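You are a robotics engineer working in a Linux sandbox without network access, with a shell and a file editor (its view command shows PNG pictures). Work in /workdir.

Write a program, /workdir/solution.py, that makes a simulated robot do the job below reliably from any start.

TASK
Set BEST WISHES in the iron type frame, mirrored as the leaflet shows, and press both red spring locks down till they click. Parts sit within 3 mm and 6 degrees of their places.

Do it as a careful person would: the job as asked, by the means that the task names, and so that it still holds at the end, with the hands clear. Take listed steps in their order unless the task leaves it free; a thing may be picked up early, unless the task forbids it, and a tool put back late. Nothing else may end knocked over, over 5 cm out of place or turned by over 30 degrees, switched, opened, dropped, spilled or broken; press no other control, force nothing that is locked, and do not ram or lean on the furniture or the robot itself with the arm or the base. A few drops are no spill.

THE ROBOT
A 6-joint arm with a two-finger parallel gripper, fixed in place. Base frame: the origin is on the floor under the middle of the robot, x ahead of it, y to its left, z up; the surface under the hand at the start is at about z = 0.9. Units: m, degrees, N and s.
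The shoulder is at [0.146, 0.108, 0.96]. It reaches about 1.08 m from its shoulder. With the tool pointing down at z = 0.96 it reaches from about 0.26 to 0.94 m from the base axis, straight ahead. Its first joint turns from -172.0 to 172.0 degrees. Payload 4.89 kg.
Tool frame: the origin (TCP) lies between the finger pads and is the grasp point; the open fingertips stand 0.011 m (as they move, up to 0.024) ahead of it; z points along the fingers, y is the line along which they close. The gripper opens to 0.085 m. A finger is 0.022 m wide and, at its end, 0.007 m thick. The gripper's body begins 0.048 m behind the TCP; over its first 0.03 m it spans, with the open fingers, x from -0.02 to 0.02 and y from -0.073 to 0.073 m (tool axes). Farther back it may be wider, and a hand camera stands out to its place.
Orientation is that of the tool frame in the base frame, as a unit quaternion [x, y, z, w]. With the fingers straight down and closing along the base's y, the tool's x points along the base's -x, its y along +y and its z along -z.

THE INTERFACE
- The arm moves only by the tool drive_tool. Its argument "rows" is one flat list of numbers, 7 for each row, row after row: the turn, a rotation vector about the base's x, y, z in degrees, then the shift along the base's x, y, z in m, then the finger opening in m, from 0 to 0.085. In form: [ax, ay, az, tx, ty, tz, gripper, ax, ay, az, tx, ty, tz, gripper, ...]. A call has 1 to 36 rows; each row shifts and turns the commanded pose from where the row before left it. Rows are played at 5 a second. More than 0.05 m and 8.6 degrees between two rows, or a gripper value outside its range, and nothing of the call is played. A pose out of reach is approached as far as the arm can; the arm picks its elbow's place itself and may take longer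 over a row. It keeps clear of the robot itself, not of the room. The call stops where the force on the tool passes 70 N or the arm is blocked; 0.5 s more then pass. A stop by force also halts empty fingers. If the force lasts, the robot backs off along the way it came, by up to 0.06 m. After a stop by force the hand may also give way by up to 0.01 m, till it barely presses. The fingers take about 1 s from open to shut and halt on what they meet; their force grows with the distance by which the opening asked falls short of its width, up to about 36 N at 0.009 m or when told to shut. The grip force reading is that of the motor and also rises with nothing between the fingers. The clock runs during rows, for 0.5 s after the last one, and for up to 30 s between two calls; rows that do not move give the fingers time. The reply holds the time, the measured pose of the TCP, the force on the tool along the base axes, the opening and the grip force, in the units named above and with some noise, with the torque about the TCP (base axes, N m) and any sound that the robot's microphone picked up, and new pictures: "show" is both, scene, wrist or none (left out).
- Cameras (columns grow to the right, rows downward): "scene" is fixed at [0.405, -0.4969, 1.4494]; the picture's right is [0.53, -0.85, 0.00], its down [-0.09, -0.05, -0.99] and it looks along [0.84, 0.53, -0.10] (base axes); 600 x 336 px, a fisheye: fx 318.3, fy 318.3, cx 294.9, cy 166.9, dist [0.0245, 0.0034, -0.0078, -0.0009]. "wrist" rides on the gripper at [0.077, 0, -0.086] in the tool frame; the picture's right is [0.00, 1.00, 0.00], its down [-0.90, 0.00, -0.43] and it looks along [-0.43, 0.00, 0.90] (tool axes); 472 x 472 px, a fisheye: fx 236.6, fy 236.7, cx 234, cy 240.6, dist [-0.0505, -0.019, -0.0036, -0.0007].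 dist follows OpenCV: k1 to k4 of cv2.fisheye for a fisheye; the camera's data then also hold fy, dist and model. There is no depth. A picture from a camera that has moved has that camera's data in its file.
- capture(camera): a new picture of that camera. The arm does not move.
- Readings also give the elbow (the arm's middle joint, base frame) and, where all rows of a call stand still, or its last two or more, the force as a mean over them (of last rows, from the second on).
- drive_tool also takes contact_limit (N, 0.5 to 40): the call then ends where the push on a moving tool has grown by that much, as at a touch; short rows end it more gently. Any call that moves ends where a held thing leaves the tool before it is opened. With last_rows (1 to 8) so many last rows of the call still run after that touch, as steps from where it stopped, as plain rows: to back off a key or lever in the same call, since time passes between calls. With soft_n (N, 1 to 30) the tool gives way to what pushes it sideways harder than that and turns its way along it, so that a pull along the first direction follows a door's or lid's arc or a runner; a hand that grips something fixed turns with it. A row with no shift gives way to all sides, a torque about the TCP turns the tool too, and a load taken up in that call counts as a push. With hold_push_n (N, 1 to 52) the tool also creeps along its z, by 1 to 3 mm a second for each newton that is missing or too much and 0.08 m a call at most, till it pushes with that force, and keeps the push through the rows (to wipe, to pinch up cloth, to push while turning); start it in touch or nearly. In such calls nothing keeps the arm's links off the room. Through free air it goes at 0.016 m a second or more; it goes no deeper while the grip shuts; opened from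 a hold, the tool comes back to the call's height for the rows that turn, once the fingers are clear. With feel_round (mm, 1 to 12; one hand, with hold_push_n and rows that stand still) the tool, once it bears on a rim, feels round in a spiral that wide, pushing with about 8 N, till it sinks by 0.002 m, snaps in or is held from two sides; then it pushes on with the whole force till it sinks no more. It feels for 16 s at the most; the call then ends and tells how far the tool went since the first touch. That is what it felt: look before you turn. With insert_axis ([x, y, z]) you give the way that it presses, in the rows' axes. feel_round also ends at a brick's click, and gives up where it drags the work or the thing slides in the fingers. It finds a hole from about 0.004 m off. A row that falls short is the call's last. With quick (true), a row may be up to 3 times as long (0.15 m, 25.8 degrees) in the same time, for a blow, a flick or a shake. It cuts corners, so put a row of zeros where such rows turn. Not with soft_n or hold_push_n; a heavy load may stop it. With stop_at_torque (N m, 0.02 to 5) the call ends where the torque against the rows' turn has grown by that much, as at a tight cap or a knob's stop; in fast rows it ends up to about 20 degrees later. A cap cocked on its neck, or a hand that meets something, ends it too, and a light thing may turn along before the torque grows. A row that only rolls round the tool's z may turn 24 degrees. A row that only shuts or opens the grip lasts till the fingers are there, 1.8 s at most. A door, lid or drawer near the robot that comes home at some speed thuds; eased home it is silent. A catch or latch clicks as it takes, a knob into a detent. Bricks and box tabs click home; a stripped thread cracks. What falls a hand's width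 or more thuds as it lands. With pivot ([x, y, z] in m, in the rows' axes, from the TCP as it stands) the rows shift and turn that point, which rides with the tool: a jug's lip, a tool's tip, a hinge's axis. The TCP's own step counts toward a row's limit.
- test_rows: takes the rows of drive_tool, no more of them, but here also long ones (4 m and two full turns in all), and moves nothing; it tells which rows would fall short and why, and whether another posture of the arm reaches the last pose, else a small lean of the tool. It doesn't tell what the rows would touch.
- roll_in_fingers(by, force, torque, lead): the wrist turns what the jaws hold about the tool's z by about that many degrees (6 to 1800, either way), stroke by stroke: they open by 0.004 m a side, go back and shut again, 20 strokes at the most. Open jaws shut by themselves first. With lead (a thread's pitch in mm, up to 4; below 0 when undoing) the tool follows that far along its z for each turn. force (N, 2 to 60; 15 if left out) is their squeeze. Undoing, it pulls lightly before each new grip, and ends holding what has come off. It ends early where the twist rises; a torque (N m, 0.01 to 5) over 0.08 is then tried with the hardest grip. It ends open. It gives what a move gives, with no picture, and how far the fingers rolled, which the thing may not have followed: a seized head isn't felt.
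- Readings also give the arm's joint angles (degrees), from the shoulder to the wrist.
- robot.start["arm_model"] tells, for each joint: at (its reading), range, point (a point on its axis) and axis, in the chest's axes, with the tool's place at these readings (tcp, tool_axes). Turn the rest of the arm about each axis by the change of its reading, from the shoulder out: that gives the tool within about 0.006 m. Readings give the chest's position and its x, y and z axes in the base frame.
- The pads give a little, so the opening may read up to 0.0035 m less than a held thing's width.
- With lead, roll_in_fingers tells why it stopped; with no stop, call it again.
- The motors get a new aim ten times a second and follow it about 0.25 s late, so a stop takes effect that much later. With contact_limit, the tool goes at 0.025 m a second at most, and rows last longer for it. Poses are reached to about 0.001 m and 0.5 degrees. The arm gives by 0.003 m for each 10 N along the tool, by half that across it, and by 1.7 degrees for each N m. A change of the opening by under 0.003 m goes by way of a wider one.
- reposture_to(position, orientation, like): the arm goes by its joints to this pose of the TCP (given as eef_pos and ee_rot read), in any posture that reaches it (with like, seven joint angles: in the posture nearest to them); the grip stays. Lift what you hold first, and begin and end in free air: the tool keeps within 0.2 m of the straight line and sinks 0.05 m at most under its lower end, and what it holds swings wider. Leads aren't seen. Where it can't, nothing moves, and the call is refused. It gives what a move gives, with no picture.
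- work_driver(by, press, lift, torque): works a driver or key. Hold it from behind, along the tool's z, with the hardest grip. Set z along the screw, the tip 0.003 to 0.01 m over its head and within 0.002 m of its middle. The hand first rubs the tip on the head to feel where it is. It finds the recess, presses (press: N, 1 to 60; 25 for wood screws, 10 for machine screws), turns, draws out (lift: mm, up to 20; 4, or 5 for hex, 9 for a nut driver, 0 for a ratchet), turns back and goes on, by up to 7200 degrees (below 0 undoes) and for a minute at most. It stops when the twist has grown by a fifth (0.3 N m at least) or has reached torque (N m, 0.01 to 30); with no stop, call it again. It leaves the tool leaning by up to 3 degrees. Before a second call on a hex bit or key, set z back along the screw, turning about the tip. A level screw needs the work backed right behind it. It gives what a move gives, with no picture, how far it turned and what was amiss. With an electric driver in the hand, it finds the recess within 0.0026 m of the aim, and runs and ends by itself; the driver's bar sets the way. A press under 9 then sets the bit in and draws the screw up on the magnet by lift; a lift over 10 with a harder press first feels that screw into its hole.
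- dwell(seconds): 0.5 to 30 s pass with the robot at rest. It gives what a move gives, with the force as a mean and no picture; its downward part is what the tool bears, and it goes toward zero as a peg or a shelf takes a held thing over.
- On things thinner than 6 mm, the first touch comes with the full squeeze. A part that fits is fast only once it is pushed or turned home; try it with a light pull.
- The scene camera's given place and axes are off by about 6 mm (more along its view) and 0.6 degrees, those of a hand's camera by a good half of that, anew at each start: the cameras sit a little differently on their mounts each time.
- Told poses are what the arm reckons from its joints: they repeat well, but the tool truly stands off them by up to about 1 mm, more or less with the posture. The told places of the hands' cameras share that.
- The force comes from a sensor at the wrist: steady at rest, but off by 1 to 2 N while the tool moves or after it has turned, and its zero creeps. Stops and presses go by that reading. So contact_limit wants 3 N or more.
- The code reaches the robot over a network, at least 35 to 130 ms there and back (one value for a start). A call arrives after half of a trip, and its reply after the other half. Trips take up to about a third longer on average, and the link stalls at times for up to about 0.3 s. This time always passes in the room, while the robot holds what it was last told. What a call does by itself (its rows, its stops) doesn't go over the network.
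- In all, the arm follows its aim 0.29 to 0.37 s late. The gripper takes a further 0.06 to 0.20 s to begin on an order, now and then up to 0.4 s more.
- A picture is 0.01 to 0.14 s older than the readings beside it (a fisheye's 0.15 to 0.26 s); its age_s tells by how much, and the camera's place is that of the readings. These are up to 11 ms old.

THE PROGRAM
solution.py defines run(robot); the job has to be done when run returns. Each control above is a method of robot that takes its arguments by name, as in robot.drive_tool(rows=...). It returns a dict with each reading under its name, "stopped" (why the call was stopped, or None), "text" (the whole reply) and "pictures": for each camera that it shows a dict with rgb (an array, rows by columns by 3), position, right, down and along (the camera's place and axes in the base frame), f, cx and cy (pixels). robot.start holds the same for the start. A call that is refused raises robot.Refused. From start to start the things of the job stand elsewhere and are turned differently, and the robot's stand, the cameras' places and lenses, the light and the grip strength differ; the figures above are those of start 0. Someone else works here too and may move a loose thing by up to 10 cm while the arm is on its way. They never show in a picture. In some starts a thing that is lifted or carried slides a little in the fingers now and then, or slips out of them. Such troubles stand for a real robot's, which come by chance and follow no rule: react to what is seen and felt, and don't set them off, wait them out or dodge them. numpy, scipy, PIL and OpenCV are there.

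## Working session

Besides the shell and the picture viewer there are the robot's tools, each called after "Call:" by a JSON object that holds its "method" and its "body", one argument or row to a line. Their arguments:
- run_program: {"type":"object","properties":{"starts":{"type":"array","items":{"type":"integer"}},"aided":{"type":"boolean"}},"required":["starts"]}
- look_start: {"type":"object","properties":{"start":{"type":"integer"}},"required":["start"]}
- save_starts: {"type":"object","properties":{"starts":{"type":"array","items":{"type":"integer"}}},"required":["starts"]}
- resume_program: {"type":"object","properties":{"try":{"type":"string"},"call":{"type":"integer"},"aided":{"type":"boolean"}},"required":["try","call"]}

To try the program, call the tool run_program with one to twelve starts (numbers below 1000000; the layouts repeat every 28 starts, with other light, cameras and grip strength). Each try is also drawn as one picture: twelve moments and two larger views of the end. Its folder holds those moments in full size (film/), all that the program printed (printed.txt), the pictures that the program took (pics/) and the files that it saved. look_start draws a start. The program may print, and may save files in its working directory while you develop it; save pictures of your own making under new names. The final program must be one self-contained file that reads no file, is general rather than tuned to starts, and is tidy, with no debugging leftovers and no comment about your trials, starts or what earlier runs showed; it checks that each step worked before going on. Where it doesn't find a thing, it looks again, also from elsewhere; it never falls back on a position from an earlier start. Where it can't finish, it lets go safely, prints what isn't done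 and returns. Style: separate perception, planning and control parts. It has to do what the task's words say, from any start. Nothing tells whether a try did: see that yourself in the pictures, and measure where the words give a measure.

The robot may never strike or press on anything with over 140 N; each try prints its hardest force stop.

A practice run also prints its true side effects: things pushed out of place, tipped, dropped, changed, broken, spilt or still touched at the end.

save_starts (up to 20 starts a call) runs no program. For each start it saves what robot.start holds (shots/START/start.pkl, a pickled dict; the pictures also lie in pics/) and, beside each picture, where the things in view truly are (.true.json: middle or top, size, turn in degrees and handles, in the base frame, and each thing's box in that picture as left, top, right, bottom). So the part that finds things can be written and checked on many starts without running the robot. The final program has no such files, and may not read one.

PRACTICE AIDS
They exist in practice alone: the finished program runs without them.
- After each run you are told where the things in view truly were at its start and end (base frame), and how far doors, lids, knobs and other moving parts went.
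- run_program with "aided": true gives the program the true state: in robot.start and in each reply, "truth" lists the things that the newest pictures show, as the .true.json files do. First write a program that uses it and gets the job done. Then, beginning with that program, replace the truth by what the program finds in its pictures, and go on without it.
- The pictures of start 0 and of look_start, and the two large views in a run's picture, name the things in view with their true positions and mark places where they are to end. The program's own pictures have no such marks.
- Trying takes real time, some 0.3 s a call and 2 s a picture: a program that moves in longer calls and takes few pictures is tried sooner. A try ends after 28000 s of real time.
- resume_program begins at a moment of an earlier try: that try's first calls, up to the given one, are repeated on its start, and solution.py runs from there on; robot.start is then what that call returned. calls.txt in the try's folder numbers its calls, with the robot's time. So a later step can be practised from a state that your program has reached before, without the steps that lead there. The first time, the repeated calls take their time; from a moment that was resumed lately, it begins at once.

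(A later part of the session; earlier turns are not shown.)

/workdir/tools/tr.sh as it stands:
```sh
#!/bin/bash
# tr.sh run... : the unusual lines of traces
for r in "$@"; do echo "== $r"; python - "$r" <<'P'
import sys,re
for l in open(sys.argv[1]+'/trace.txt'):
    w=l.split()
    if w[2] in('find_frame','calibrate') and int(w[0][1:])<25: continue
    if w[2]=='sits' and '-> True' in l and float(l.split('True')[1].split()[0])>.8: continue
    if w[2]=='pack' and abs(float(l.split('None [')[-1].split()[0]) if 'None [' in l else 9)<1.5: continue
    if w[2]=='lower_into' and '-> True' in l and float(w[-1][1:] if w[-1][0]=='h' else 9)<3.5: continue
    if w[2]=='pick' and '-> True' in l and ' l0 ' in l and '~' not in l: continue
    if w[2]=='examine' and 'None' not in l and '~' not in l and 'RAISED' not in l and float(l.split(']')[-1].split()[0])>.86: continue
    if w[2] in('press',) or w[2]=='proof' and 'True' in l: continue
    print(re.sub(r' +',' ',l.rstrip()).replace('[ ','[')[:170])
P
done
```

```bash
cd /workdir && tools/tr.sh runs/030_start18 | cut -c1-140 | awk '{c=substr($1,2)+0} c>440' | head -48
```

```text
c459 t813 pack W[25. -16.9 24.5] 0.00 -> None [-1.6 0.2 2.2]
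c493 t856 ! None stopped in row 1: the held thing left the tool; th [-50.3 -174.3 62.6]
c493 t856 put_down [-74.6 -120. 37.3] RAISED Slip()
c493 t856 put_aside RAISED Slip()
c518 t907 examine_all_round lock~~[-48.8 -149.9 10.1] 0.00 . -> lock~[-47.9 -150.4 10.4] 1.00 fit 0.88
c518 t907 examine lock~~[-48.8 -149.9 10.1] 0.00 -135.1 -> lock~[-47.9 -150.4 10.4] 1.00 cpu3
c518 t907 search_round lock . -> None lock~[-47.9 -150.4 10.4] 1.00 L[50. 3. 15.5] 0.80 | LLOl cpu18
c530 t934 examine_all_round lock~[-47.9 -150.4 10.4] 1.00 . -> lock~[-47.9 -149.9 10.4] 1.00 fit 0.89
c530 t934 examine lock~[-47.9 -150.4 10.4] 1.00 -61.9 -> lock~[-47.9 -149.9 10.4] 1.00 cpu3
c534 t946 pick G(lock~[-47.9 -149.9 10.4] 1.00 h73 l-50 w14) -> True w14.0
c539 t955 put_down [-80. -134.8 26.9] -> lock[-80. -119.7 10.1] 0.90
c548 t970 ! None INJECTED: the held thing left the tool [-14.7 -47.2 80.9]
c574 t1035 examine_all_round lock~~[-38.4 -85.5 10. ] 0.00 . -> lock~[-38.2 -85.6 10.6] 0.99 fit 0.90
c574 t1035 examine lock~~[-38.4 -85.5 10. ] 0.00 -135.1 -> lock~[-38.2 -85.6 10.6] 0.99 cpu3
c574 t1035 search_round lock . -> None lock~[-38.2 -85.6 10.6] 0.99 L[50. 3. 15.5] 0.80 | LLOl cpu43
c587 t1071 examine_all_round lock~[-38.2 -85.6 10.6] 0.99 . -> lock~[-38.9 -85.5 10.6] 0.99 fit 0.90
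c587 t1071 examine lock~[-38.2 -85.6 10.6] 0.99 131.6 -> lock~[-38.9 -85.5 10.6] 0.99 cpu4
c592 t1089 pick G(lock~[-38.9 -85.5 10.6] 0.99 h-92 l-50 w14) -> True w14.0
c597 t1101 put_down [-25.2 -120. 26.9] -> lock[-40.5 -120. 10.8] 0.90
c611 t1122 close_up lock[43.5 -16.9 23.5] 0.00 -> None
c616 t1128 close_up lock[43.5 -16.9 23.5] 0.00 -> None
c621 t1134 close_up lock[43.5 -16.9 23.5] 0.00 -> None
c626 t1140 close_up lock[43.5 -16.9 23.5] 0.00 -> None
c631 t1146 close_up lock[43.5 -16.9 23.5] 0.00 -> None
c636 t1153 close_up lock[43.5 -16.9 23.5] 0.00 -> None
c637 t1154 lower_into lock[43.5 -16.9 23.5] 0.00 -> False h29.7
c642 t1161 put_down [-35. -120. 37.1] -> lock[-40. -120. 10.5] 0.90
c642 t1161 put_aside -> lock[-40. -120. 10.5] 0.90
c656 t1178 close_up lock[43.5 -16.9 23.5] 0.00 -> None
c661 t1184 close_up lock[43.5 -16.9 23.5] 0.00 -> None
c666 t1190 close_up lock[43.5 -16.9 23.5] 0.00 -> None
c671 t1196 close_up lock[43.5 -16.9 23.5] 0.00 -> None
c676 t1202 close_up lock[43.5 -16.9 23.5] 0.00 -> None
c681 t1208 close_up lock[43.5 -16.9 23.5] 0.00 -> None
c682 t1209 lower_into lock[43.5 -16.9 23.5] 0.00 -> False h30.0
c687 t1217 put_down [-75.7 -120. 37.3] -> lock[-80. -120. 10.5] 0.90
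c687 t1217 put_aside -> lock[-80. -120. 10.5] 0.90
c701 t1234 close_up lock[43.5 -16.9 23.5] 0.00 -> None
c706 t1240 close_up lock[43.5 -16.9 23.5] 0.00 -> None
c711 t1246 close_up lock[43.5 -16.9 23.5] 0.00 -> None
c716 t1252 close_up lock[43.5 -16.9 23.5] 0.00 -> None
c721 t1258 close_up lock[43.5 -16.9 23.5] 0.00 -> None
c726 t1264 close_up lock[43.5 -16.9 23.5] 0.00 -> None
c727 t1265 lower_into lock[43.5 -16.9 23.5] 0.00 -> False h29.5
c732 t1273 put_down [-75.2 -120. 38.2] -> lock[-80. -120. 10.5] 0.90
c732 t1273 put_aside -> lock[-80. -120. 10.5] 0.90
c746 t1289 close_up lock[43.5 -16.9 23.5] 0.00 -> None
c751 t1295 close_up lock[43.5 -16.9 23.5] 0.00 -> None
```

```bash
cd /workdir; ls; wc -l src/*.py; cat tools/mk.sh; ls runs | tail -12
```

```text
__pycache__
old
pics
runs
shots
solution.py
src
start0
tools
v
    46 src/0_head.py
   118 src/a_geometry.py
   185 src/b_models.py
   215 src/c_frame.py
    65 src/core0.py
   420 src/d_parts.py
  1950 src/dev.py
   411 src/f_plan.py
   103 src/g_arm.py
   452 src/h_job.py
    30 src/x_collect.py
    35 src/x_drop.py
   103 src/x_exp.py
   114 src/x_exp2.py
     2 src/x_plan.py
    22 src/x_roll.py
    84 src/z_log.py
  4355 total
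#!/bin/bash
# mk.sh [final | extra parts] : build solution.py
cd /workdir
cat src/0_head.py src/[a-h]_*.py > src/dev.py
if [ "$1" = final ]; then cp src/dev.py solution.py; else cat src/dev.py "$@" src/z_log.py > solution.py; fi
python -m py_compile solution.py && wc -l solution.py
029_start10
029_start11
029_start13
029_start14
029_start18
029_start8
030_start10
030_start11
030_start12
030_start13
030_start14
030_start18
```

```bash
cd /workdir; cat src/h_job.py
```

```text
class Scout:
    """Takes the camera round and keeps the bench up to date."""

    OVERVIEWS = ((520, -150, -30), (520, 100, 10), (450, -380, -60), (680, -100, -30),
                 (400, -50, -20), (600, 250, 20), (620, -350, -45))
    CALIBRATION = ((-70, 0, 210, 0), (-30, 70, 190, 0), (30, -60, 200, 90), (-60, -70, 170, 90),
                   (70, 20, 190, 180), (10, 75, 180, 270), (-60, -60, 170, 20))

    def __init__(self, arm, bench, planner):
        self.arm, self.bench, self.planner = arm, bench, planner
        self.mount = View(arm.reply).mount

    def look(self):
        return View(self.arm.capture(), self.mount, self.bench.screens)

    def travel(self, goal, rest=0):
        arm = self.arm
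        arm.move(*self.planner.route(arm.pose, goal, max(arm.opening, arm.width), arm.load), rest=rest)

    def view_from(self, tool):
        self.travel(tool, rest=2)
        return self.look()

    def views_of(self, target, offsets, heading):
        """Views of a point with the camera offset from it: ahead, to the left and up."""
        tools = [self.planner.lookout(target, target + turn(UP * heading) @ offset, heading) for offset in offsets]
        return [self.view_from(tool) for tool in tools if tool]

    def find_frame(self):
        """Look about till the frame is in sight, and make sure of it from straight above."""
        bench, empty = self.bench, not self.bench.seated
        overviews = [Pose(hand_rotation(heading), (x, y, bench.table + 320)) for x, y, heading in self.OVERVIEWS]
        if bench.frame:
            overviews.insert(0, camera_at(bench.frame((-40, 0, 240)), bench.frame.yaw))
        views = (self.view_from(tool) for tool in overviews)
        for view in itertools.chain([] if bench.frame else [self.look()], views):
            guess, score = search_frame(view, bench.table, empty)
            above = camera_at(guess((-50, 0, 220)), guess.yaw)
            if score > 0.78 and self.planner.reaches(above):
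                view = self.view_from(above)
                guess, score = search_frame(view, bench.table, empty)
                frame = score > 0.75 and fit_frame(view, guess, (12, 6, 3, 2))
                if frame:
                    bench.frame = Pose.level((*frame.t[:2], bench.table), frame.yaw)
                    return
        raise Failure("the frame is nowhere in sight")

    def view_frame(self, tool):
        """A view from a tool pose given in the frame's axes; the frame's pose is refreshed from it."""
        bench = self.bench
        for _ in range(3):
            view = self.view_from(bench.frame * tool)
            frame = fit_frame(view, bench.frame)
            if frame and apart(frame.t, bench.frame.t) < 4:
                bench.frame = Pose.level((*frame.t[:2], bench.table), frame.yaw)
                break
            self.find_frame()
        return view

    def gauge_table(self):
        """Touch the floor of the frame's pocket with the fingertips."""
        arm, bench = self.arm, self.bench
        floor = Pose(hand_rotation(bench.frame.yaw), bench.frame((0, 0, PLATE[2] + fingertip_reach(0))))
        arm.opening = 0
        self.travel(floor.moved(UP * 25), rest=2)
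        if arm.feel(floor.moved(-UP * 7), 4) and arm.pose.t[2] < floor.t[2] + 7:
            bench.table += arm.pose.t[2] - floor.t[2]
            bench.frame.t[2] = bench.table
        arm.shift(UP * 40)
        arm.opening = 85

    def calibrate(self):
        """Find how the camera sits on the hand; gives the views taken for it."""
        bench = self.bench
        for _ in range(3):
            self.find_frame()
            bench.origin = bench.frame
            bench.leaflet = bench.origin * Pose.level((0, 155, 0))
            self.gauge_table()
            tools = [camera_at(bench.frame(eye), bench.frame.yaw + heading) for *eye, heading in self.CALIBRATION]
            views = [self.view_from(tool) for tool in tools if self.planner.reaches(tool)]
            if all(fit_frame(view, bench.frame, (12, 4, 2)) for view in (views[0], views[-1])):
                mount, frame, residual = calibrate(views, bench.frame)
                if residual < 0.35:
                    self.mount, bench.frame, bench.origin = mount, frame, frame
                    return views
        raise Failure("the views of the frame do not agree")

    def survey(self, spots):
        """Look down on spots of the work area."""
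        origin = self.bench.origin
        return [view for x, y in spots
                for view in self.views_of(origin((x, y, 0)), [(-45, 0, 200)], origin.yaw + 90)]

    def take_stock(self, views):
        """Survey the work area; where a kind is short of standing parts, look for fallen ones."""
        bench = self.bench
        views = views + self.survey(zigzag((-240, -70, 110, 290), (-165, -65, 35, 125)))
        bench.leaflet = find_leaflet(views, bench.origin)
        views += self.survey(((-310, 200), (-280, 240), (290, 240), (350, 200)))
        bench.note(find_parts(views, bench.table))
        self.settle_doubts(bench.loose)
        for kind in dict.fromkeys(slot.kind for slot in bench.slots):
            for _ in range(bench.lacks(kind)):
                self.seek_fallen(views, kind, bench.origin.t, 480)

    def settle_doubts(self, parts):
        for part in [part for part in parts if not part.is_certain]:
            if part in self.bench.loose:
                self.examine(part, heading_of(self.arm.pose))

    def search(self, views, kind, centre, reach):
        """Find one more part of a kind in some views, standing if possible."""
        bench, lacking = self.bench, self.bench.lacks(kind)
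        self.view_frame(FRAME_LOOKOUT)
        finds = find_parts(views, bench.table, *((centre, reach) if reach < 200 else ()))
        bench.note(part for part in finds if part.is_certain or part.kind is kind)
        self.settle_doubts(bench.stock(kind))
        if bench.lacks(kind) >= max(lacking, 1):
            self.seek_fallen(views, kind, centre, reach)

    def search_round(self, kind, centre):
        """Look for a part that has left its place."""
        self.arm.opening = 85
        centre = np.r_[centre[:2], self.bench.table]
        offsets = ((-110, -70, 190), (-110, 70, 190), (-20, 0, 200), (40, 70, 190), (40, -70, 190))
        self.search(self.views_of(centre, offsets, heading_of(self.arm.pose)), kind, centre, 170)

    def search_all(self, kind, attempt):
        """Look everywhere for a kind of part, from other places at each attempt."""
        self.arm.opening = 85
        shift = (0, 45, -35)[attempt % 3]
        views = self.survey(zigzag(np.arange(-300, 400, 135) + shift, np.arange(-190, 240, 105) + shift / 2))
        if attempt:
            self.bench.ruled_out.clear()
        self.search(views, kind, self.bench.origin.t, 480)

    def seek_fallen(self, views, kind, centre, reach):
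        """Follow up the best signs of a fallen part, till one of the kind is found."""
        bench = self.bench
        boxes = find_fallen(views, kind, bench.frame, centre, reach, bench.ground(), bench.accounts_for)
        for box in itertools.islice((box for box in boxes if not bench.accounts_for(box.t)), 3):
            part = self.examine(identify([], box, kind), heading_of(self.arm.pose))
            if part and part.kind is kind:
                return

    def examine(self, part, heading):
        """Look closely at a part and its neighbours; gives what is found in its place."""
        bench = self.bench
        self.arm.opening = 60
        views = self.views_of(part.centre, ((-35, 30, 175), (-77, 0, 145)), heading)
        bench.forget(part)
        bench.note(find_parts(views, bench.table, part.centre, 60))
        found = bench.at(part.centre)
        if part.tumbles or found and not (part.is_certain and found.is_certain):
            return self.examine_all_round(part if part.tumbles else found, views)
        return found

    def examine_all_round(self, lead, views):
        """Look at a part from four more sides, to make sure of it and to see how it lies."""
        bench, standing = self.bench, self.bench.at(lead.centre)
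        self.arm.opening = 85
        swing, side = self.arm.kinematics.swing(lead.centre), lead.pose.R[:, abs(lead.pose.R[2]).argmin()]
        for heading in sorted(bearing(side) + np.arange(0, 360, 90), key=lambda h: wrap(h - swing)):
            views = views + self.views_of(lead.centre, [(-125, 0, 130)], heading)
        bench.forget(standing or lead)
        box, fit = fit_box(views, lead.kind, lead.centre, bench.table, bench.ground())
        part = identify(views, box, lead.kind, [kind for kind in LETTERS.values() if bench.lacks(kind) > 0])
        is_read = part.score > READ and fit > 0.6
        if standing and (standing.is_certain and not (is_read and part.tumbles) or is_read and not part.tumbles):
            part = standing
        elif not (is_read or fit > 0.68 and part.kind.lettered) or not bench.could_be_loose(part.centre):
            bench.rule_out(lead)
            return None
        bench.note([part])
        return part


class Compositor:
    """Does the job: fetches each part, seats it in the frame and presses the locks."""

    HOVER = 30.0        # a part's height over its seat where it clears all else in the frame
    NUDGES = ((0, 0), (0, 0.6), (0, -0.6), (-0.6, 0), (0, 1.2), (0, -1.2))

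    def __init__(self, robot):
        self.arm, self.bench = Arm(robot), Bench()
        self.planner = Planner(self.arm.kinematics, self.bench)
        self.scout = Scout(self.arm, self.bench, self.planner)
        self.slots = self.bench.slots
        self.kinds = {slot.kind for slot in self.slots}
        self.locked = []
        self.flaws = []     # slots that look wrong, in rows that are locked already
        self.searches = collections.Counter()

    def work(self):
        retried(lambda: self.scout.take_stock(self.scout.calibrate()))
        self.fill(self.slots[:-2])
        for _ in range(3):
            self.fill(self.slots)
            for lock in self.slots[-2:]:
                retried(functools.partial(self.press, lock))
            if retried(self.proof) and len(self.locked) == 2:
                return

    def fill(self, slots):
        """Keep working on the first empty slot till a part is seen to sit in each."""
        tries = collections.Counter()
        while True:
            slot = next((s for s in slots if s not in self.bench.seated), None)
            tries[slot] += 1
            if tries[slot] > 20:
                raise Failure("a part would not go into its place")
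            with contextlib.suppress(Slip, Bump):
                if slot:
                    self.advance(slot)
                elif self.proof():
                    return

    def advance(self, slot):
        """Take the next step towards filling a slot; what has gone wrong is seen to first."""
        arm, bench = self.arm, self.bench
        stock = bench.stock(slot.kind) or [p for p in bench.loose if p.tumbles and p.kind in self.kinds]
        if arm.load:
            self.put_aside()
        elif arm.lost:
            lost, arm.lost = arm.lost, None
            arm.shift(UP * 25)
            self.scout.search_round(lost.kind, lost.centre)
        elif strays := bench.strays():
            is_wanted = len(strays) == 1 and strays[0] in stock and slot.kind is not BAR
            self.fetch(strays[:1], slot if is_wanted else None)
        elif stock:
            self.fetch(sorted(stock, key=lambda p: (not p.is_certain, p.tumbles, -p.score)), slot)
        elif self.searches[slot.kind] < 3:
            self.scout.search_all(slot.kind, self.searches[slot.kind])
            self.searches[slot.kind] += 1
        else:
            raise Failure(f"no {slot.kind.name} is to be found")

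    def fetch(self, parts, slot):
        """Take one of some parts a step further: into the slot, or to where it is easy to grip."""
        arm, planner = self.arm, self.planner
        grasp, _ = planner.transfer(parts, slot, arm.pose)
        believed = grasp.part if grasp else parts[0]
        part = self.scout.examine(believed, heading_of(grasp.tool if grasp else arm.pose))
        if part is None and believed.is_certain:
            self.scout.search_round(believed.kind, believed.centre)
            part = self.bench.at(believed.centre)
        if part is None or part.kind is not believed.kind:
            return
        if not part.tumbles and apart(part.centre, believed.centre) > 5:
            return
        grasp, rest = planner.transfer([part], slot, arm.pose)
        if grasp is None:
            raise Failure(f"the {part.kind.name} cannot be gripped where it is")
        if not self.pick(grasp):
            planner.obstructed.append(grasp.tool)
            part.score = min(part.score, SURE)
        elif part.kind is BAR and (part.tumbles or arm.width > BAR.size[1:].mean()):
            self.roll_over()
        elif rest:
            self.put_down(rest)
        elif abs(arm.width - grasp.width) < 2.8:
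            self.seat(slot)

    def pick(self, grasp):
        """Close the fingers on a part and lift it; tells whether that has worked."""
        arm, part = self.arm, grasp.part
        arm.opening = grasp.opening
        self.scout.travel(backed_off(grasp.tool, 16), rest=1)
        if arm.feel(grasp.tool, 6, stride=4):
            if arm.pose.t[2] > grasp.tool.t[2] + 2.5:
                arm.move(backed_off(arm.pose, 30))
                return False
            arm.shift(UP)
        arm.grip(0)
        if min(part.kind.size) - 2.8 < arm.width < grasp.width + 3.8:
            offset = part.within(arm.pose.inverse()).centre - grasp.hold.centre
            arm.load = grasp.hold.moved(offset * [1, 0, 1])
            self.bench.forget(part)
        else:
            arm.grip(grasp.opening)
        arm.move(backed_off(arm.pose, 25))
        return arm.load is not None

    def put_down(self, tool):
        """Set the held part down by touch; gives it as it then rests."""
        arm = self.arm
        self.scout.travel(tool.moved(UP * 12), rest=1)
        if arm.feel(tool.moved(-UP * 4), 3.5):
            arm.shift(UP * 0.5)
        part = Part(arm.load.kind, tool * arm.load.pose, score=0.9)
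        self.bench.note([part])
        arm.release(arm.width + 10)
        arm.move(backed_off(arm.pose, 30))
        return part

    def put_aside(self):
        """Put the held part down in front of the frame, the way that it is held."""
        arm = self.arm
        lean = np.degrees(np.arcsin(arm.pose.R[:, 2] @ towards(heading_of(arm.pose))))
        rest = self.planner.rest_for(arm.load, lean, arm.pose)
        if rest is None:
            raise Failure("there is no room to put a part down")
        return self.put_down(rest)

    def roll_over(self):
        """Turn a held bar that lay on its side: stand it on its end, and lay it down by its other faces."""
        arm, planner = self.arm, self.planner
        held, middling = arm.load.within(arm.pose), BAR.size[1:].mean()
        if (2 * held.reach(arm.pose.R[:, 1]) > middling) != (arm.width > middling):
            arm.load = part_at(BAR, held.pose.R @ turn((90, 0, 0)), held.centre).within(arm.pose.inverse())
        bar = self.put_aside()
        while bar.tumbles == 1:
            grasp, rest = planner.first_way(planner.ways_to_tumble(bar), arm.pose, 2.0)
            if grasp is None or not self.pick(grasp):
                return
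            bar = self.put_down(rest)

    def over(self, slot, shift):
        """The tool pose that has the held part at its seat, shifted along the frame's axes."""
        return self.bench.frame * slot.pose.moved(shift) * self.arm.load.pose.inverse()

    def height_over(self, slot):
        return self.arm.pose.t[2] - self.over(slot, (0, 0, 0)).t[2]

    def seat(self, slot):
        arm, bench = self.arm, self.bench
        hold = self.over(slot, (0, 0, self.HOVER))
        offset = bench.frame.inverse() * Pose(hold.R, np.r_[(bench.frame.t - 25 * hold.R[:, 0])[:2], hold.t[2]])
        self.scout.view_frame(offset)
        clicks = arm.clicks
        if not self.lower_into(slot):
            self.put_aside()
            return
        if slot.kind.lettered:
            self.pack(slot)
        arm.feel(arm.pose.moved(-UP * (self.height_over(slot) + 1)), 4)
        arm.release(slot.kind.size[1] + 4)
        arm.shift(UP * 40, rest=2)
        bench.seated.append(slot)
        if arm.clicks > clicks and slot.kind is LOCK:
            self.locked.append(slot)
        if slot.kind is BAR or not self.sits(slot, [self.scout.look()]):
            self.proof()

    def lower_into(self, slot):
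        """Feel the held part into the pocket, to just over its floor; a letter off its neighbour."""
        arm = self.arm
        gap, lip = 4.0 * slot.kind.lettered, 12 if slot.kind is BAR else 17
        for dx, dy in self.NUDGES:
            arm.move(self.over(slot, (gap + dx, dy, self.HOVER)), rest=1)
            if not arm.feel(self.over(slot, (gap + dx, dy, lip)), 6, stride=4):
                arm.steer(self.over(slot, (gap + dx, dy, lip)), self.bench.frame.R[:, 1])
                if arm.feel(arm.pose.moved(-UP * (self.height_over(slot) - 2.5)), 6) and self.height_over(slot) < 6:
                    arm.shift(UP * 2)
                    return True
                if self.height_over(slot) < 6:
                    return True
            elif slot.kind is LOCK:
                self.close_up(slot)
            else:
                gap = min(gap + 4, 12) * slot.kind.lettered
            arm.shift(UP * (self.HOVER - self.height_over(slot)))
        return False

    def pack(self, slot):
        """Push the held letter to the left, against the letters before it."""
        arm, left = self.arm, -self.bench.frame.R[:, 0]
        for force in (3.5, 6):
            short = (self.over(slot, (0, 0, 0)).t - arm.pose.t) @ left
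            if short > 1.0:
                arm.feel(arm.pose.moved(left * (short + 1.5)), force, stride=1)

    def close_up(self, slot):
        """Push a row together with the held lock, just over the rim, to make room for that."""
        arm = self.arm
        arm.move(self.over(slot, (7, 0, self.HOVER)))
        if not arm.feel(self.over(slot, (7, 0, 12.5)), 6):
            arm.feel(self.over(slot, (-1.5, 0, 12.5)), 3.5, stride=1)
            arm.shift(self.bench.frame.R[:, 0] * 2)

    def is_fast(self, slot):
        return any(in_one_row(slot, lock) for lock in self.locked)

    def sits(self, slot, views):
        """Whether views show the right part in a slot; till its lock clicks, a row may have gaps."""
        due = slot.within(self.bench.frame)
        freedoms = STANDING if len(views) > 1 else SLIDING
        seen = fit_part(views, fit_part(views, due, freedoms, blur=1), freedoms)
        x, y, z = (seen.centre - due.centre) @ self.bench.frame.R
        return (seen.score > READ and -3 < x < (3 if self.is_fast(slot) else 5) and abs(y) < 3
                and z < (5 if slot.kind is LOCK else 2.7) and abs(wrap(seen.pose.yaw - due.pose.yaw)) < 6)

    def proof(self):
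        """Look the work over. A part that is amiss counts as loose again, with all after it in its row."""
        bench = self.bench
        self.arm.opening = 85
        views = [self.scout.view_frame(camera_at(np.array([x, -40, 170]), 90)) for x in (45, -45)]
        hidden = self.slots[:1] if len(bench.seated) > 1 else []
        amiss = [slot for slot in bench.seated if slot not in hidden and not self.sits(slot, views)]
        self.flaws = [slot for slot in amiss if self.is_fast(slot)]
        amiss = [slot for slot in amiss if slot not in self.flaws]
        bench.seated = [slot for slot in bench.seated if not any(
            in_one_row(a, slot) and a.pose.t[0] <= slot.pose.t[0] for a in amiss)]
        if amiss:
            self.scout.search_round(amiss[0].kind, bench.frame(amiss[0].centre))
        return not amiss

    def press(self, slot):
        """Push a lock down with the shut fingertips, harder each time, till it clicks."""
        arm, bench = self.arm, self.bench
        arm.opening = 0
        for force in (12, 25, 40):
            if slot in self.locked:
                return
            self.scout.view_frame(FRAME_LOOKOUT)
            home = Pose(hand_rotation(bench.frame.yaw), bench.frame(slot.pose.t + [6, 0, fingertip_reach(0)]))
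            self.scout.travel(home.moved(UP * 14), rest=1)
            clicks = arm.clicks
            arm.feel(home.moved(-UP * force / 2), force, stride=1.5)
            arm.move(home.moved(UP * 14))
            if arm.clicks > clicks:
                self.locked.append(slot)

    def let_go(self):
        """End with nothing in the hand, and the hand clear of the work."""
        arm = self.arm
        for step in (lambda: arm.load and self.put_aside(), lambda: arm.release(max(arm.opening, arm.width + 6)),
                     lambda: arm.shift(UP * max(0, self.bench.table + 130 - arm.pose.t[2]))):
            try:
                step()
            except (Slip, Bump, Failure, arm.robot.Refused) as trouble:
                print("While letting go:", repr(trouble))

    def report(self):
        undone = [f"set {slot.kind.name}" for slot in self.slots if slot not in self.bench.seated]
        undone += [f"set {slot.kind.name} true" for slot in self.flaws]
        undone += ["click a lock"] * (2 - len(self.locked))
        print("Not done: " + ", ".join(undone) if undone else "The type is set and both locks have clicked.")


def run(robot):
    compositor = Compositor(robot)
    try:
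        compositor.work()
    except Exception as trouble:
        print("Stopped:", repr(trouble))
    compositor.let_go()
    compositor.report()
```

```bash
cd /workdir; cat src/0_head.py src/a_geometry.py src/b_models.py
```

```text
"""Sets BEST WISHES, mirrored, in the iron type frame and clicks both spring locks down.

The wrist camera is calibrated on the empty frame and surveys the table. Then the bar, the two rows
and the locks are fetched one by one: each part is looked at closely, gripped, felt into its place
and checked there. A part that has been moved, has slipped or lies on its side is sought and stood up.

Lengths are in millimetres, angles in degrees and forces in newtons. The frame's axes have their
origin on the table under its middle, x along the rows to the right and y towards the leaflet.
"""

import collections
import contextlib
import functools
import itertools

import cv2
import numpy as np
from scipy import ndimage
from scipy.optimize import least_squares
from scipy.spatial import ConvexHull
from scipy.spatial.transform import Rotation

ROWS = ("*BEST*", "WISHES")     # as they print, the row next to the leaflet first; * is the diamond

# The frame and what stands round it.
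PLATE = (90.0, 65.0, 13.0)      # half length, half width and height of the frame's plate
CHASE = (66.0, 41.0)            # half length and half width of the wall on that plate
POCKET = (51.0, 27.8)           # the same of the room inside that wall
NOTCH = (56.4, 6.3)             # the same of the bar's seat
RIM = 23.0                      # the height of the wall's top
TRAY_FLOOR, TRAY_RIM = 4.0, 11.0
FLOORS = (0.0, TRAY_FLOOR, PLATE[2], RIM, 28.0, 36.0)   # heights that a part may rest on
LEAFLET = (420.0, 310.0, 30.0)  # width, length up its slope, and how far it leans back
WORK_AREA = ((-360.0, -245.0), (462.0, 310.0))          # other people's things lie beyond
FRONT_STRIP = ((-103.0, -215.0), (103.0, -80.0))        # where parts are put down to be gripped anew
HEADROOM = 43.0                 # over the table, nothing but the leaflet is this high

# The hand, in the tool's axes.
CAMERA = np.array([77.0, 0.0, -86.0])
CAMERA_AXIS = np.array([-0.43, 0.0, 0.90])
FINGER = 22.0                   # a finger's width

# Trust in the pictures. Scores are correlations between a picture and a model.
READ = 0.72                     # the least score of a mark that counts as seen
SURE = 0.83                     # the score over which a find is relied on
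SLACK = 0.6                     # how far the camera may be off its reckoned place in one view


# ----------------------------------------------------------------------------
# Geometry
# ----------------------------------------------------------------------------

UP = np.array([0.0, 0.0, 1.0])


def turn(vector):
    """The rotation matrix of a rotation vector."""
    return cv2.Rodrigues(np.radians(np.asarray(vector, float)))[0]


def turn_vector(matrix):
    return Rotation.from_matrix(matrix).as_rotvec(degrees=True)


def wrap(angle):
    return (angle + 180.0) % 360.0 - 180.0


def bearing(vector):
    return float(np.degrees(np.arctan2(vector[1], vector[0])))


def unit(vectors):
    return vectors / np.maximum(np.linalg.norm(vectors, axis=-1, keepdims=True), 1e-9)


def towards(angle):
    return turn(UP * angle)[:, 0]


def apart(first, second):
    """The level distance between two points."""
    return float(np.linalg.norm((first - second)[:2]))


def lattice(*axes):
    """All combinations of the given coordinates, as rows."""
    return np.stack(np.meshgrid(*axes, indexing="ij"), -1).reshape(-1, len(axes)).astype(float)


def level_grid(centre, z, reach, cell=1.0):
    steps = np.arange(-reach, reach + cell / 2, cell)
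    return (lattice(steps, steps, [z]) + [*centre[:2], 0]).reshape(len(steps), len(steps), 3)


def zigzag(xs, ys):
    return [(x, y) for row, y in enumerate(ys) for x in xs[::-1 if row % 2 else 1]]


class Pose:
    """A rigid placement; called on points, it maps them into its parent's axes."""

    def __init__(self, rotation=None, position=(0, 0, 0)):
        self.R = np.eye(3) if rotation is None else np.array(rotation, float)
        self.t = np.array(position, float)

    @staticmethod
    def level(position, yaw=0.0):
        return Pose(turn(UP * yaw), position)

    def __mul__(self, other):
        return Pose(self.R @ other.R, self(other.t))

    def __call__(self, points):
        return np.asarray(points, float) @ self.R.T + self.t

    def inverse(self):
        return Pose(self.R.T, -self.R.T @ self.t)

    def moved(self, shift, spin=(0, 0, 0)):
        """Shifted along the parent's axes, and turned about them where it stands."""
        return Pose(turn(spin) @ self.R, self.t + shift)

    @property
    def yaw(self):
        return bearing(self.R[:, 0])


def box_points(low, high, spacing):
    """Points spread over the faces of a box."""
    points = lattice(*(np.linspace(a, b, 2 + int((b - a) / spacing)) for a, b in zip(low, high)))
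    return points[(np.isclose(points, low) | np.isclose(points, high)).any(1)]


def box_distance(points, box):
    """How far the nearest of some points is from a box; below zero inside it."""
    pose, low, high = box
    local = pose.inverse()(points)
    outside = np.maximum(low - local, local - high)
    return float((np.linalg.norm(np.maximum(outside, 0), axis=1) + np.minimum(outside.max(1), 0)).min())


def rim_points(half_x, half_y, z, margin, spacing=4.0):
    """Points on a level rectangle's sides, with their directions along and outward."""
    points, outward = [], []
    for side in (-1, 1):
        for x in np.linspace(margin - half_x, half_x - margin, max(2, int(2 * half_x / spacing))):
            points.append((x, side * half_y, z))
            outward.append((0, side, 0))
        for y in np.linspace(margin - half_y, half_y - margin, max(2, int(2 * half_y / spacing))):
            points.append((side * half_x, y, z))
            outward.append((side, 0, 0))
    outward = np.array(outward, float)
    return np.array(points, float), np.cross(outward, UP), outward


def ground_heights(boxes, grid):
    """The heights of the tops of some level boxes over a level grid."""
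    heights = grid[..., 2].copy()
    for pose, low, high in boxes:
        places = pose.inverse()(grid)[..., :2]
        under = np.all((places > np.add(low[:2], 1.5)) & (places < np.subtract(high[:2], 1.5)), -1)
        heights[under] = np.maximum(heights[under], pose((0, 0, high[2]))[2])
    return heights


# ----------------------------------------------------------------------------
# Models of the hand and the parts
# ----------------------------------------------------------------------------

def fingertip_reach(opening):
    """How far the fingertips stand ahead of the TCP."""
    return float(np.interp(opening, (0, 20, 40, 60, 85), (23.7, 23.4, 21.7, 18.2, 11.0)))


def hand_boxes(opening):
    """Boxes (low and high corner, tool axes) that hold the fingers, their links, the body and the camera."""
    half, tip = opening / 2, fingertip_reach(opening)
    link = np.linspace(half + 31, 64 + half / 5, 4)
    finger = ((11, half, half + 7, tip - 14, tip), (11, half, half + 13, tip - 38, tip - 14),
              (19, half, half + 14, tip - 62, tip - 38), (14, half + 14, half + 22, tip - 62, tip - 41),
              (14, half + 22, link[0], tip - 54, tip - 45), (14, half, link[1], tip - 66, tip - 54),
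              (14, 0, link[2], tip - 80, tip - 66), (14, 0, link[3], -100, tip - 80))
    boxes = [((-width, min(side * inner, side * outer), back), (width, max(side * inner, side * outer), front))
             for side in (-1, 1) for width, inner, outer, back, front in finger]
    return boxes + [((-20, -40, -78), (20, 40, -48)), ((-57, -45, -300), (44, 45, -78)),
                    ((44, -20, -130), (100, 20, -84))]


@functools.cache
def hand_points(opening):
    return np.vstack([box_points(low, high, 4 if high[2] > 0 else 14) for low, high in hand_boxes(opening)])


class Kind:
    """A sort of part. Its axes: origin in the middle of its top, x along the row, z up.

    It is known by a mark that reaches down from its top: a raised letter, or a red body."""

    def __init__(self, name, size, relief, strokes=(), symmetric=True):
        self.name, self.size = name, np.array(size, float)
        self.relief, self.symmetric, self.lettered = relief, symmetric, bool(strokes)
        self.body = self.size - UP * relief * self.lettered
        self.half = self.size[:2] / 2 - 0.3
        self.span = np.ceil(self.half) + 4
        self.strokes = strokes

    @functools.cache
    def letter(self, blur):
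        x, y = np.meshgrid(*(np.arange(-s, s + 0.05, 0.1) for s in self.span))
        face = np.clip(0.5 + 10 * (np.minimum(self.half[0] - abs(x), self.half[1] - abs(y)) - 0.9), 0, 1)
        lines = [np.round(10 * (np.array(s) + self.span)).astype(np.int32) for s in self.strokes]
        ink = face * cv2.polylines(np.zeros_like(face), lines, False, 1, 24)
        return cv2.GaussianBlur(cv2.pyrDown(np.float32(ink)), (0, 0), 5 * blur)

    def ink(self, points, eye=(0, 0, 1e4), blur=0.5):
        """How much the raised letter hides points of the block's shoulder from an eye."""
        slant = (eye - points)[:, :2] / (eye[2] + self.relief)
        heights = np.linspace(0, self.relief, 3)[:, None, None]
        cells = np.float32(5 * (points[:, :2] + heights * slant + self.span))
        return cv2.remap(self.letter(round(blur, 1)), cells, None, cv2.INTER_LINEAR).max(0)

    def pattern(self, eye, spacing, blur):
        """Points on and round the mark, and how much of it an eye sees at each."""
        if self.lettered:
            points = lattice(*(np.linspace(-h, h, int(2 * h / spacing) + 2) for h in self.half), [-self.relief])
            return points, self.ink(points, eye, blur)
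        middle = -UP * self.relief / 2
        sideways = unit(np.cross(eye - middle, (1, 0.01, 0)))
        axes = np.array([np.cross(sideways, unit(eye - middle)), sideways, unit(eye - middle)])

        def outline(*depths):
            corners = (lattice(*zip(-self.size[:2] / 2, self.size[:2] / 2), np.negative(depths)) - middle) @ axes.T
            return ConvexHull(corners[:, :2] / (1 - corners[:, 2:] / np.linalg.norm(eye - middle)))

        def outside(hull):
            return (flat @ hull.equations[:, :2].T + hull.equations[:, 2]).max(1)

        red = outline(0, self.relief)
        flat = lattice(*(np.arange(a - 3, b + 3, spacing) for a, b in zip(red.min_bound, red.max_bound)))
        flat = flat[outside(red) < 3]
        distance = outside(red)
        if eye[2] < -self.relief > -self.size[2]:
            distance = np.maximum(distance, -outside(outline(self.relief, self.size[2])))
        return middle + flat @ axes[:2], 0.5 - 0.5 * np.tanh(0.85 * distance / blur)


def block(name, width, *strokes, symmetric=False):
    return Kind(name, (width, 21, 23), 1.5, strokes, symmetric)


def arc(x, y, radius_x, radius_y, start, end):
    angles = np.radians(np.linspace(start, end, 12))
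    return list(zip(x + radius_x * np.cos(angles), y + radius_y * np.sin(angles)))


def across(y):
    return [(-12, y), (12, y)]


def upright(x):
    return [(x, -12), (x, 12)]


S_HALF = arc(0, 4.1, 4.55, 3.9, 158, -55) + [(0, 0)]
LETTERS = {kind.name: kind for kind in (
    block("B", 14.8, upright(4.95), [(6, 8)] + arc(-0.4, 4.1, 3.9, 3.9, 90, 270) + [(5, 0.2)],
          arc(-0.85, -3.9, 4.1, 4.1, 90, 270) + [(6, -8)]),
    block("E", 13.0, upright(4.05), across(8), across(-8), [(4, 0), (-2.7, 0)]),
    block("H", 16.0, upright(-5.55), upright(5.55), across(0), symmetric=True),
    block("I", 8.2, upright(0), symmetric=True),
    block("L", 12.2, upright(3.65), across(-8)),
    block("O", 15.6, arc(0, 2.6, 5.4, 5.4, 0, 180) + arc(0, -2.6, 5.4, 5.4, 180, 360) + [(5.4, 2.6)],
          symmetric=True),
    block("S", 13.9, S_HALF, -np.array(S_HALF), symmetric=True),
    block("T", 14.4, across(8), upright(0)[:1] + [(0, 8)]),
    block("W", 22.0, [(-8.9, 10), (-4.2, -8.8), (0, 7.0), (4.2, -8.8), (8.9, 10)]),
    block("*", 15.1, [(0, 5.6), (4.7, 0), (0, -5.6), (-4.7, 0), (0, 5.6)], arc(0, 0, 3, 3, 0, 360),
          symmetric=True))}
LOCK = Kind("lock", (14, 21, 21), 5.0)
BAR = Kind("bar", (112, 12, 15), 15.0)


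class Part:
    """A part's kind and pose, and how well the pictures agree with that."""

    def __init__(self, kind, pose, score=0.0):
        self.kind, self.pose, self.score = kind, pose, score

    @property
    def centre(self):
        return self.pose((0, 0, -self.kind.size[2] / 2))

    @property
    def box(self):
        width, depth, height = self.kind.size
        return self.pose, (-width / 2, -depth / 2, -height), (width / 2, depth / 2, 0)

    @property
    def is_slanted(self):
        return abs(self.pose.R[2]).max() < 0.994

    @property
    def tumbles(self):
        """How many turns it takes to stand the part up."""
        return 3 if self.is_slanted else round(1 - self.pose.R[2, 2])

    @property
    def is_certain(self):
        """Whether the find can be relied on; a fallen part is only kept after a close look."""
        return self.score > SURE or self.tumbles > 0

    def reach(self, direction):
        """How far the part extends from its centre along a direction."""
        return float(abs(direction @ self.pose.R) @ self.kind.size / 2)

    @property
    def evidence(self):
        """The score weighed by the mark's area, so that a whole letter beats one of its strokes."""
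        return -np.log(1 - min(self.score, 0.97) ** 2) * np.sqrt(self.kind.half.prod())

    def moved(self, shift, spin=(0, 0, 0)):
        return Part(self.kind, self.pose.moved(shift, spin), self.score)

    def within(self, parent):
        return Part(self.kind, parent * self.pose, self.score)


def part_at(kind, rotation, middle, score=0.0):
    """A part with the middle of its body at a point. The bar is the same either way up."""
    if kind is BAR and rotation[2, 2] < 0:
        rotation = rotation @ turn((180, 0, 0))
    return Part(kind, Pose(rotation, middle + rotation[:, 2] * (kind.size[2] - kind.body[2] / 2)), score)


def layout():
    """The parts in the leaflet's order, each with its pose in the frame."""
    slots, ends = [Part(BAR, Pose.level((0, 0, PLATE[2] + BAR.size[2])))], []
    for side, text in zip((1, -1), ROWS):
        x, y = -POCKET[0], side * (POCKET[1] + BAR.size[1] / 2) / 2
        for kind in (LETTERS[name] for name in reversed(text)):
            slots.append(Part(kind, Pose.level((x + kind.size[0] / 2, y, PLATE[2] + kind.size[2]))))
            x += kind.size[0]
        ends.append(Part(LOCK, Pose.level(((x + POCKET[0]) / 2, y, PLATE[2] + LOCK.size[2]))))
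    return slots + ends


def in_one_row(first, second):
    return first.pose.t[1] == second.pose.t[1]
```

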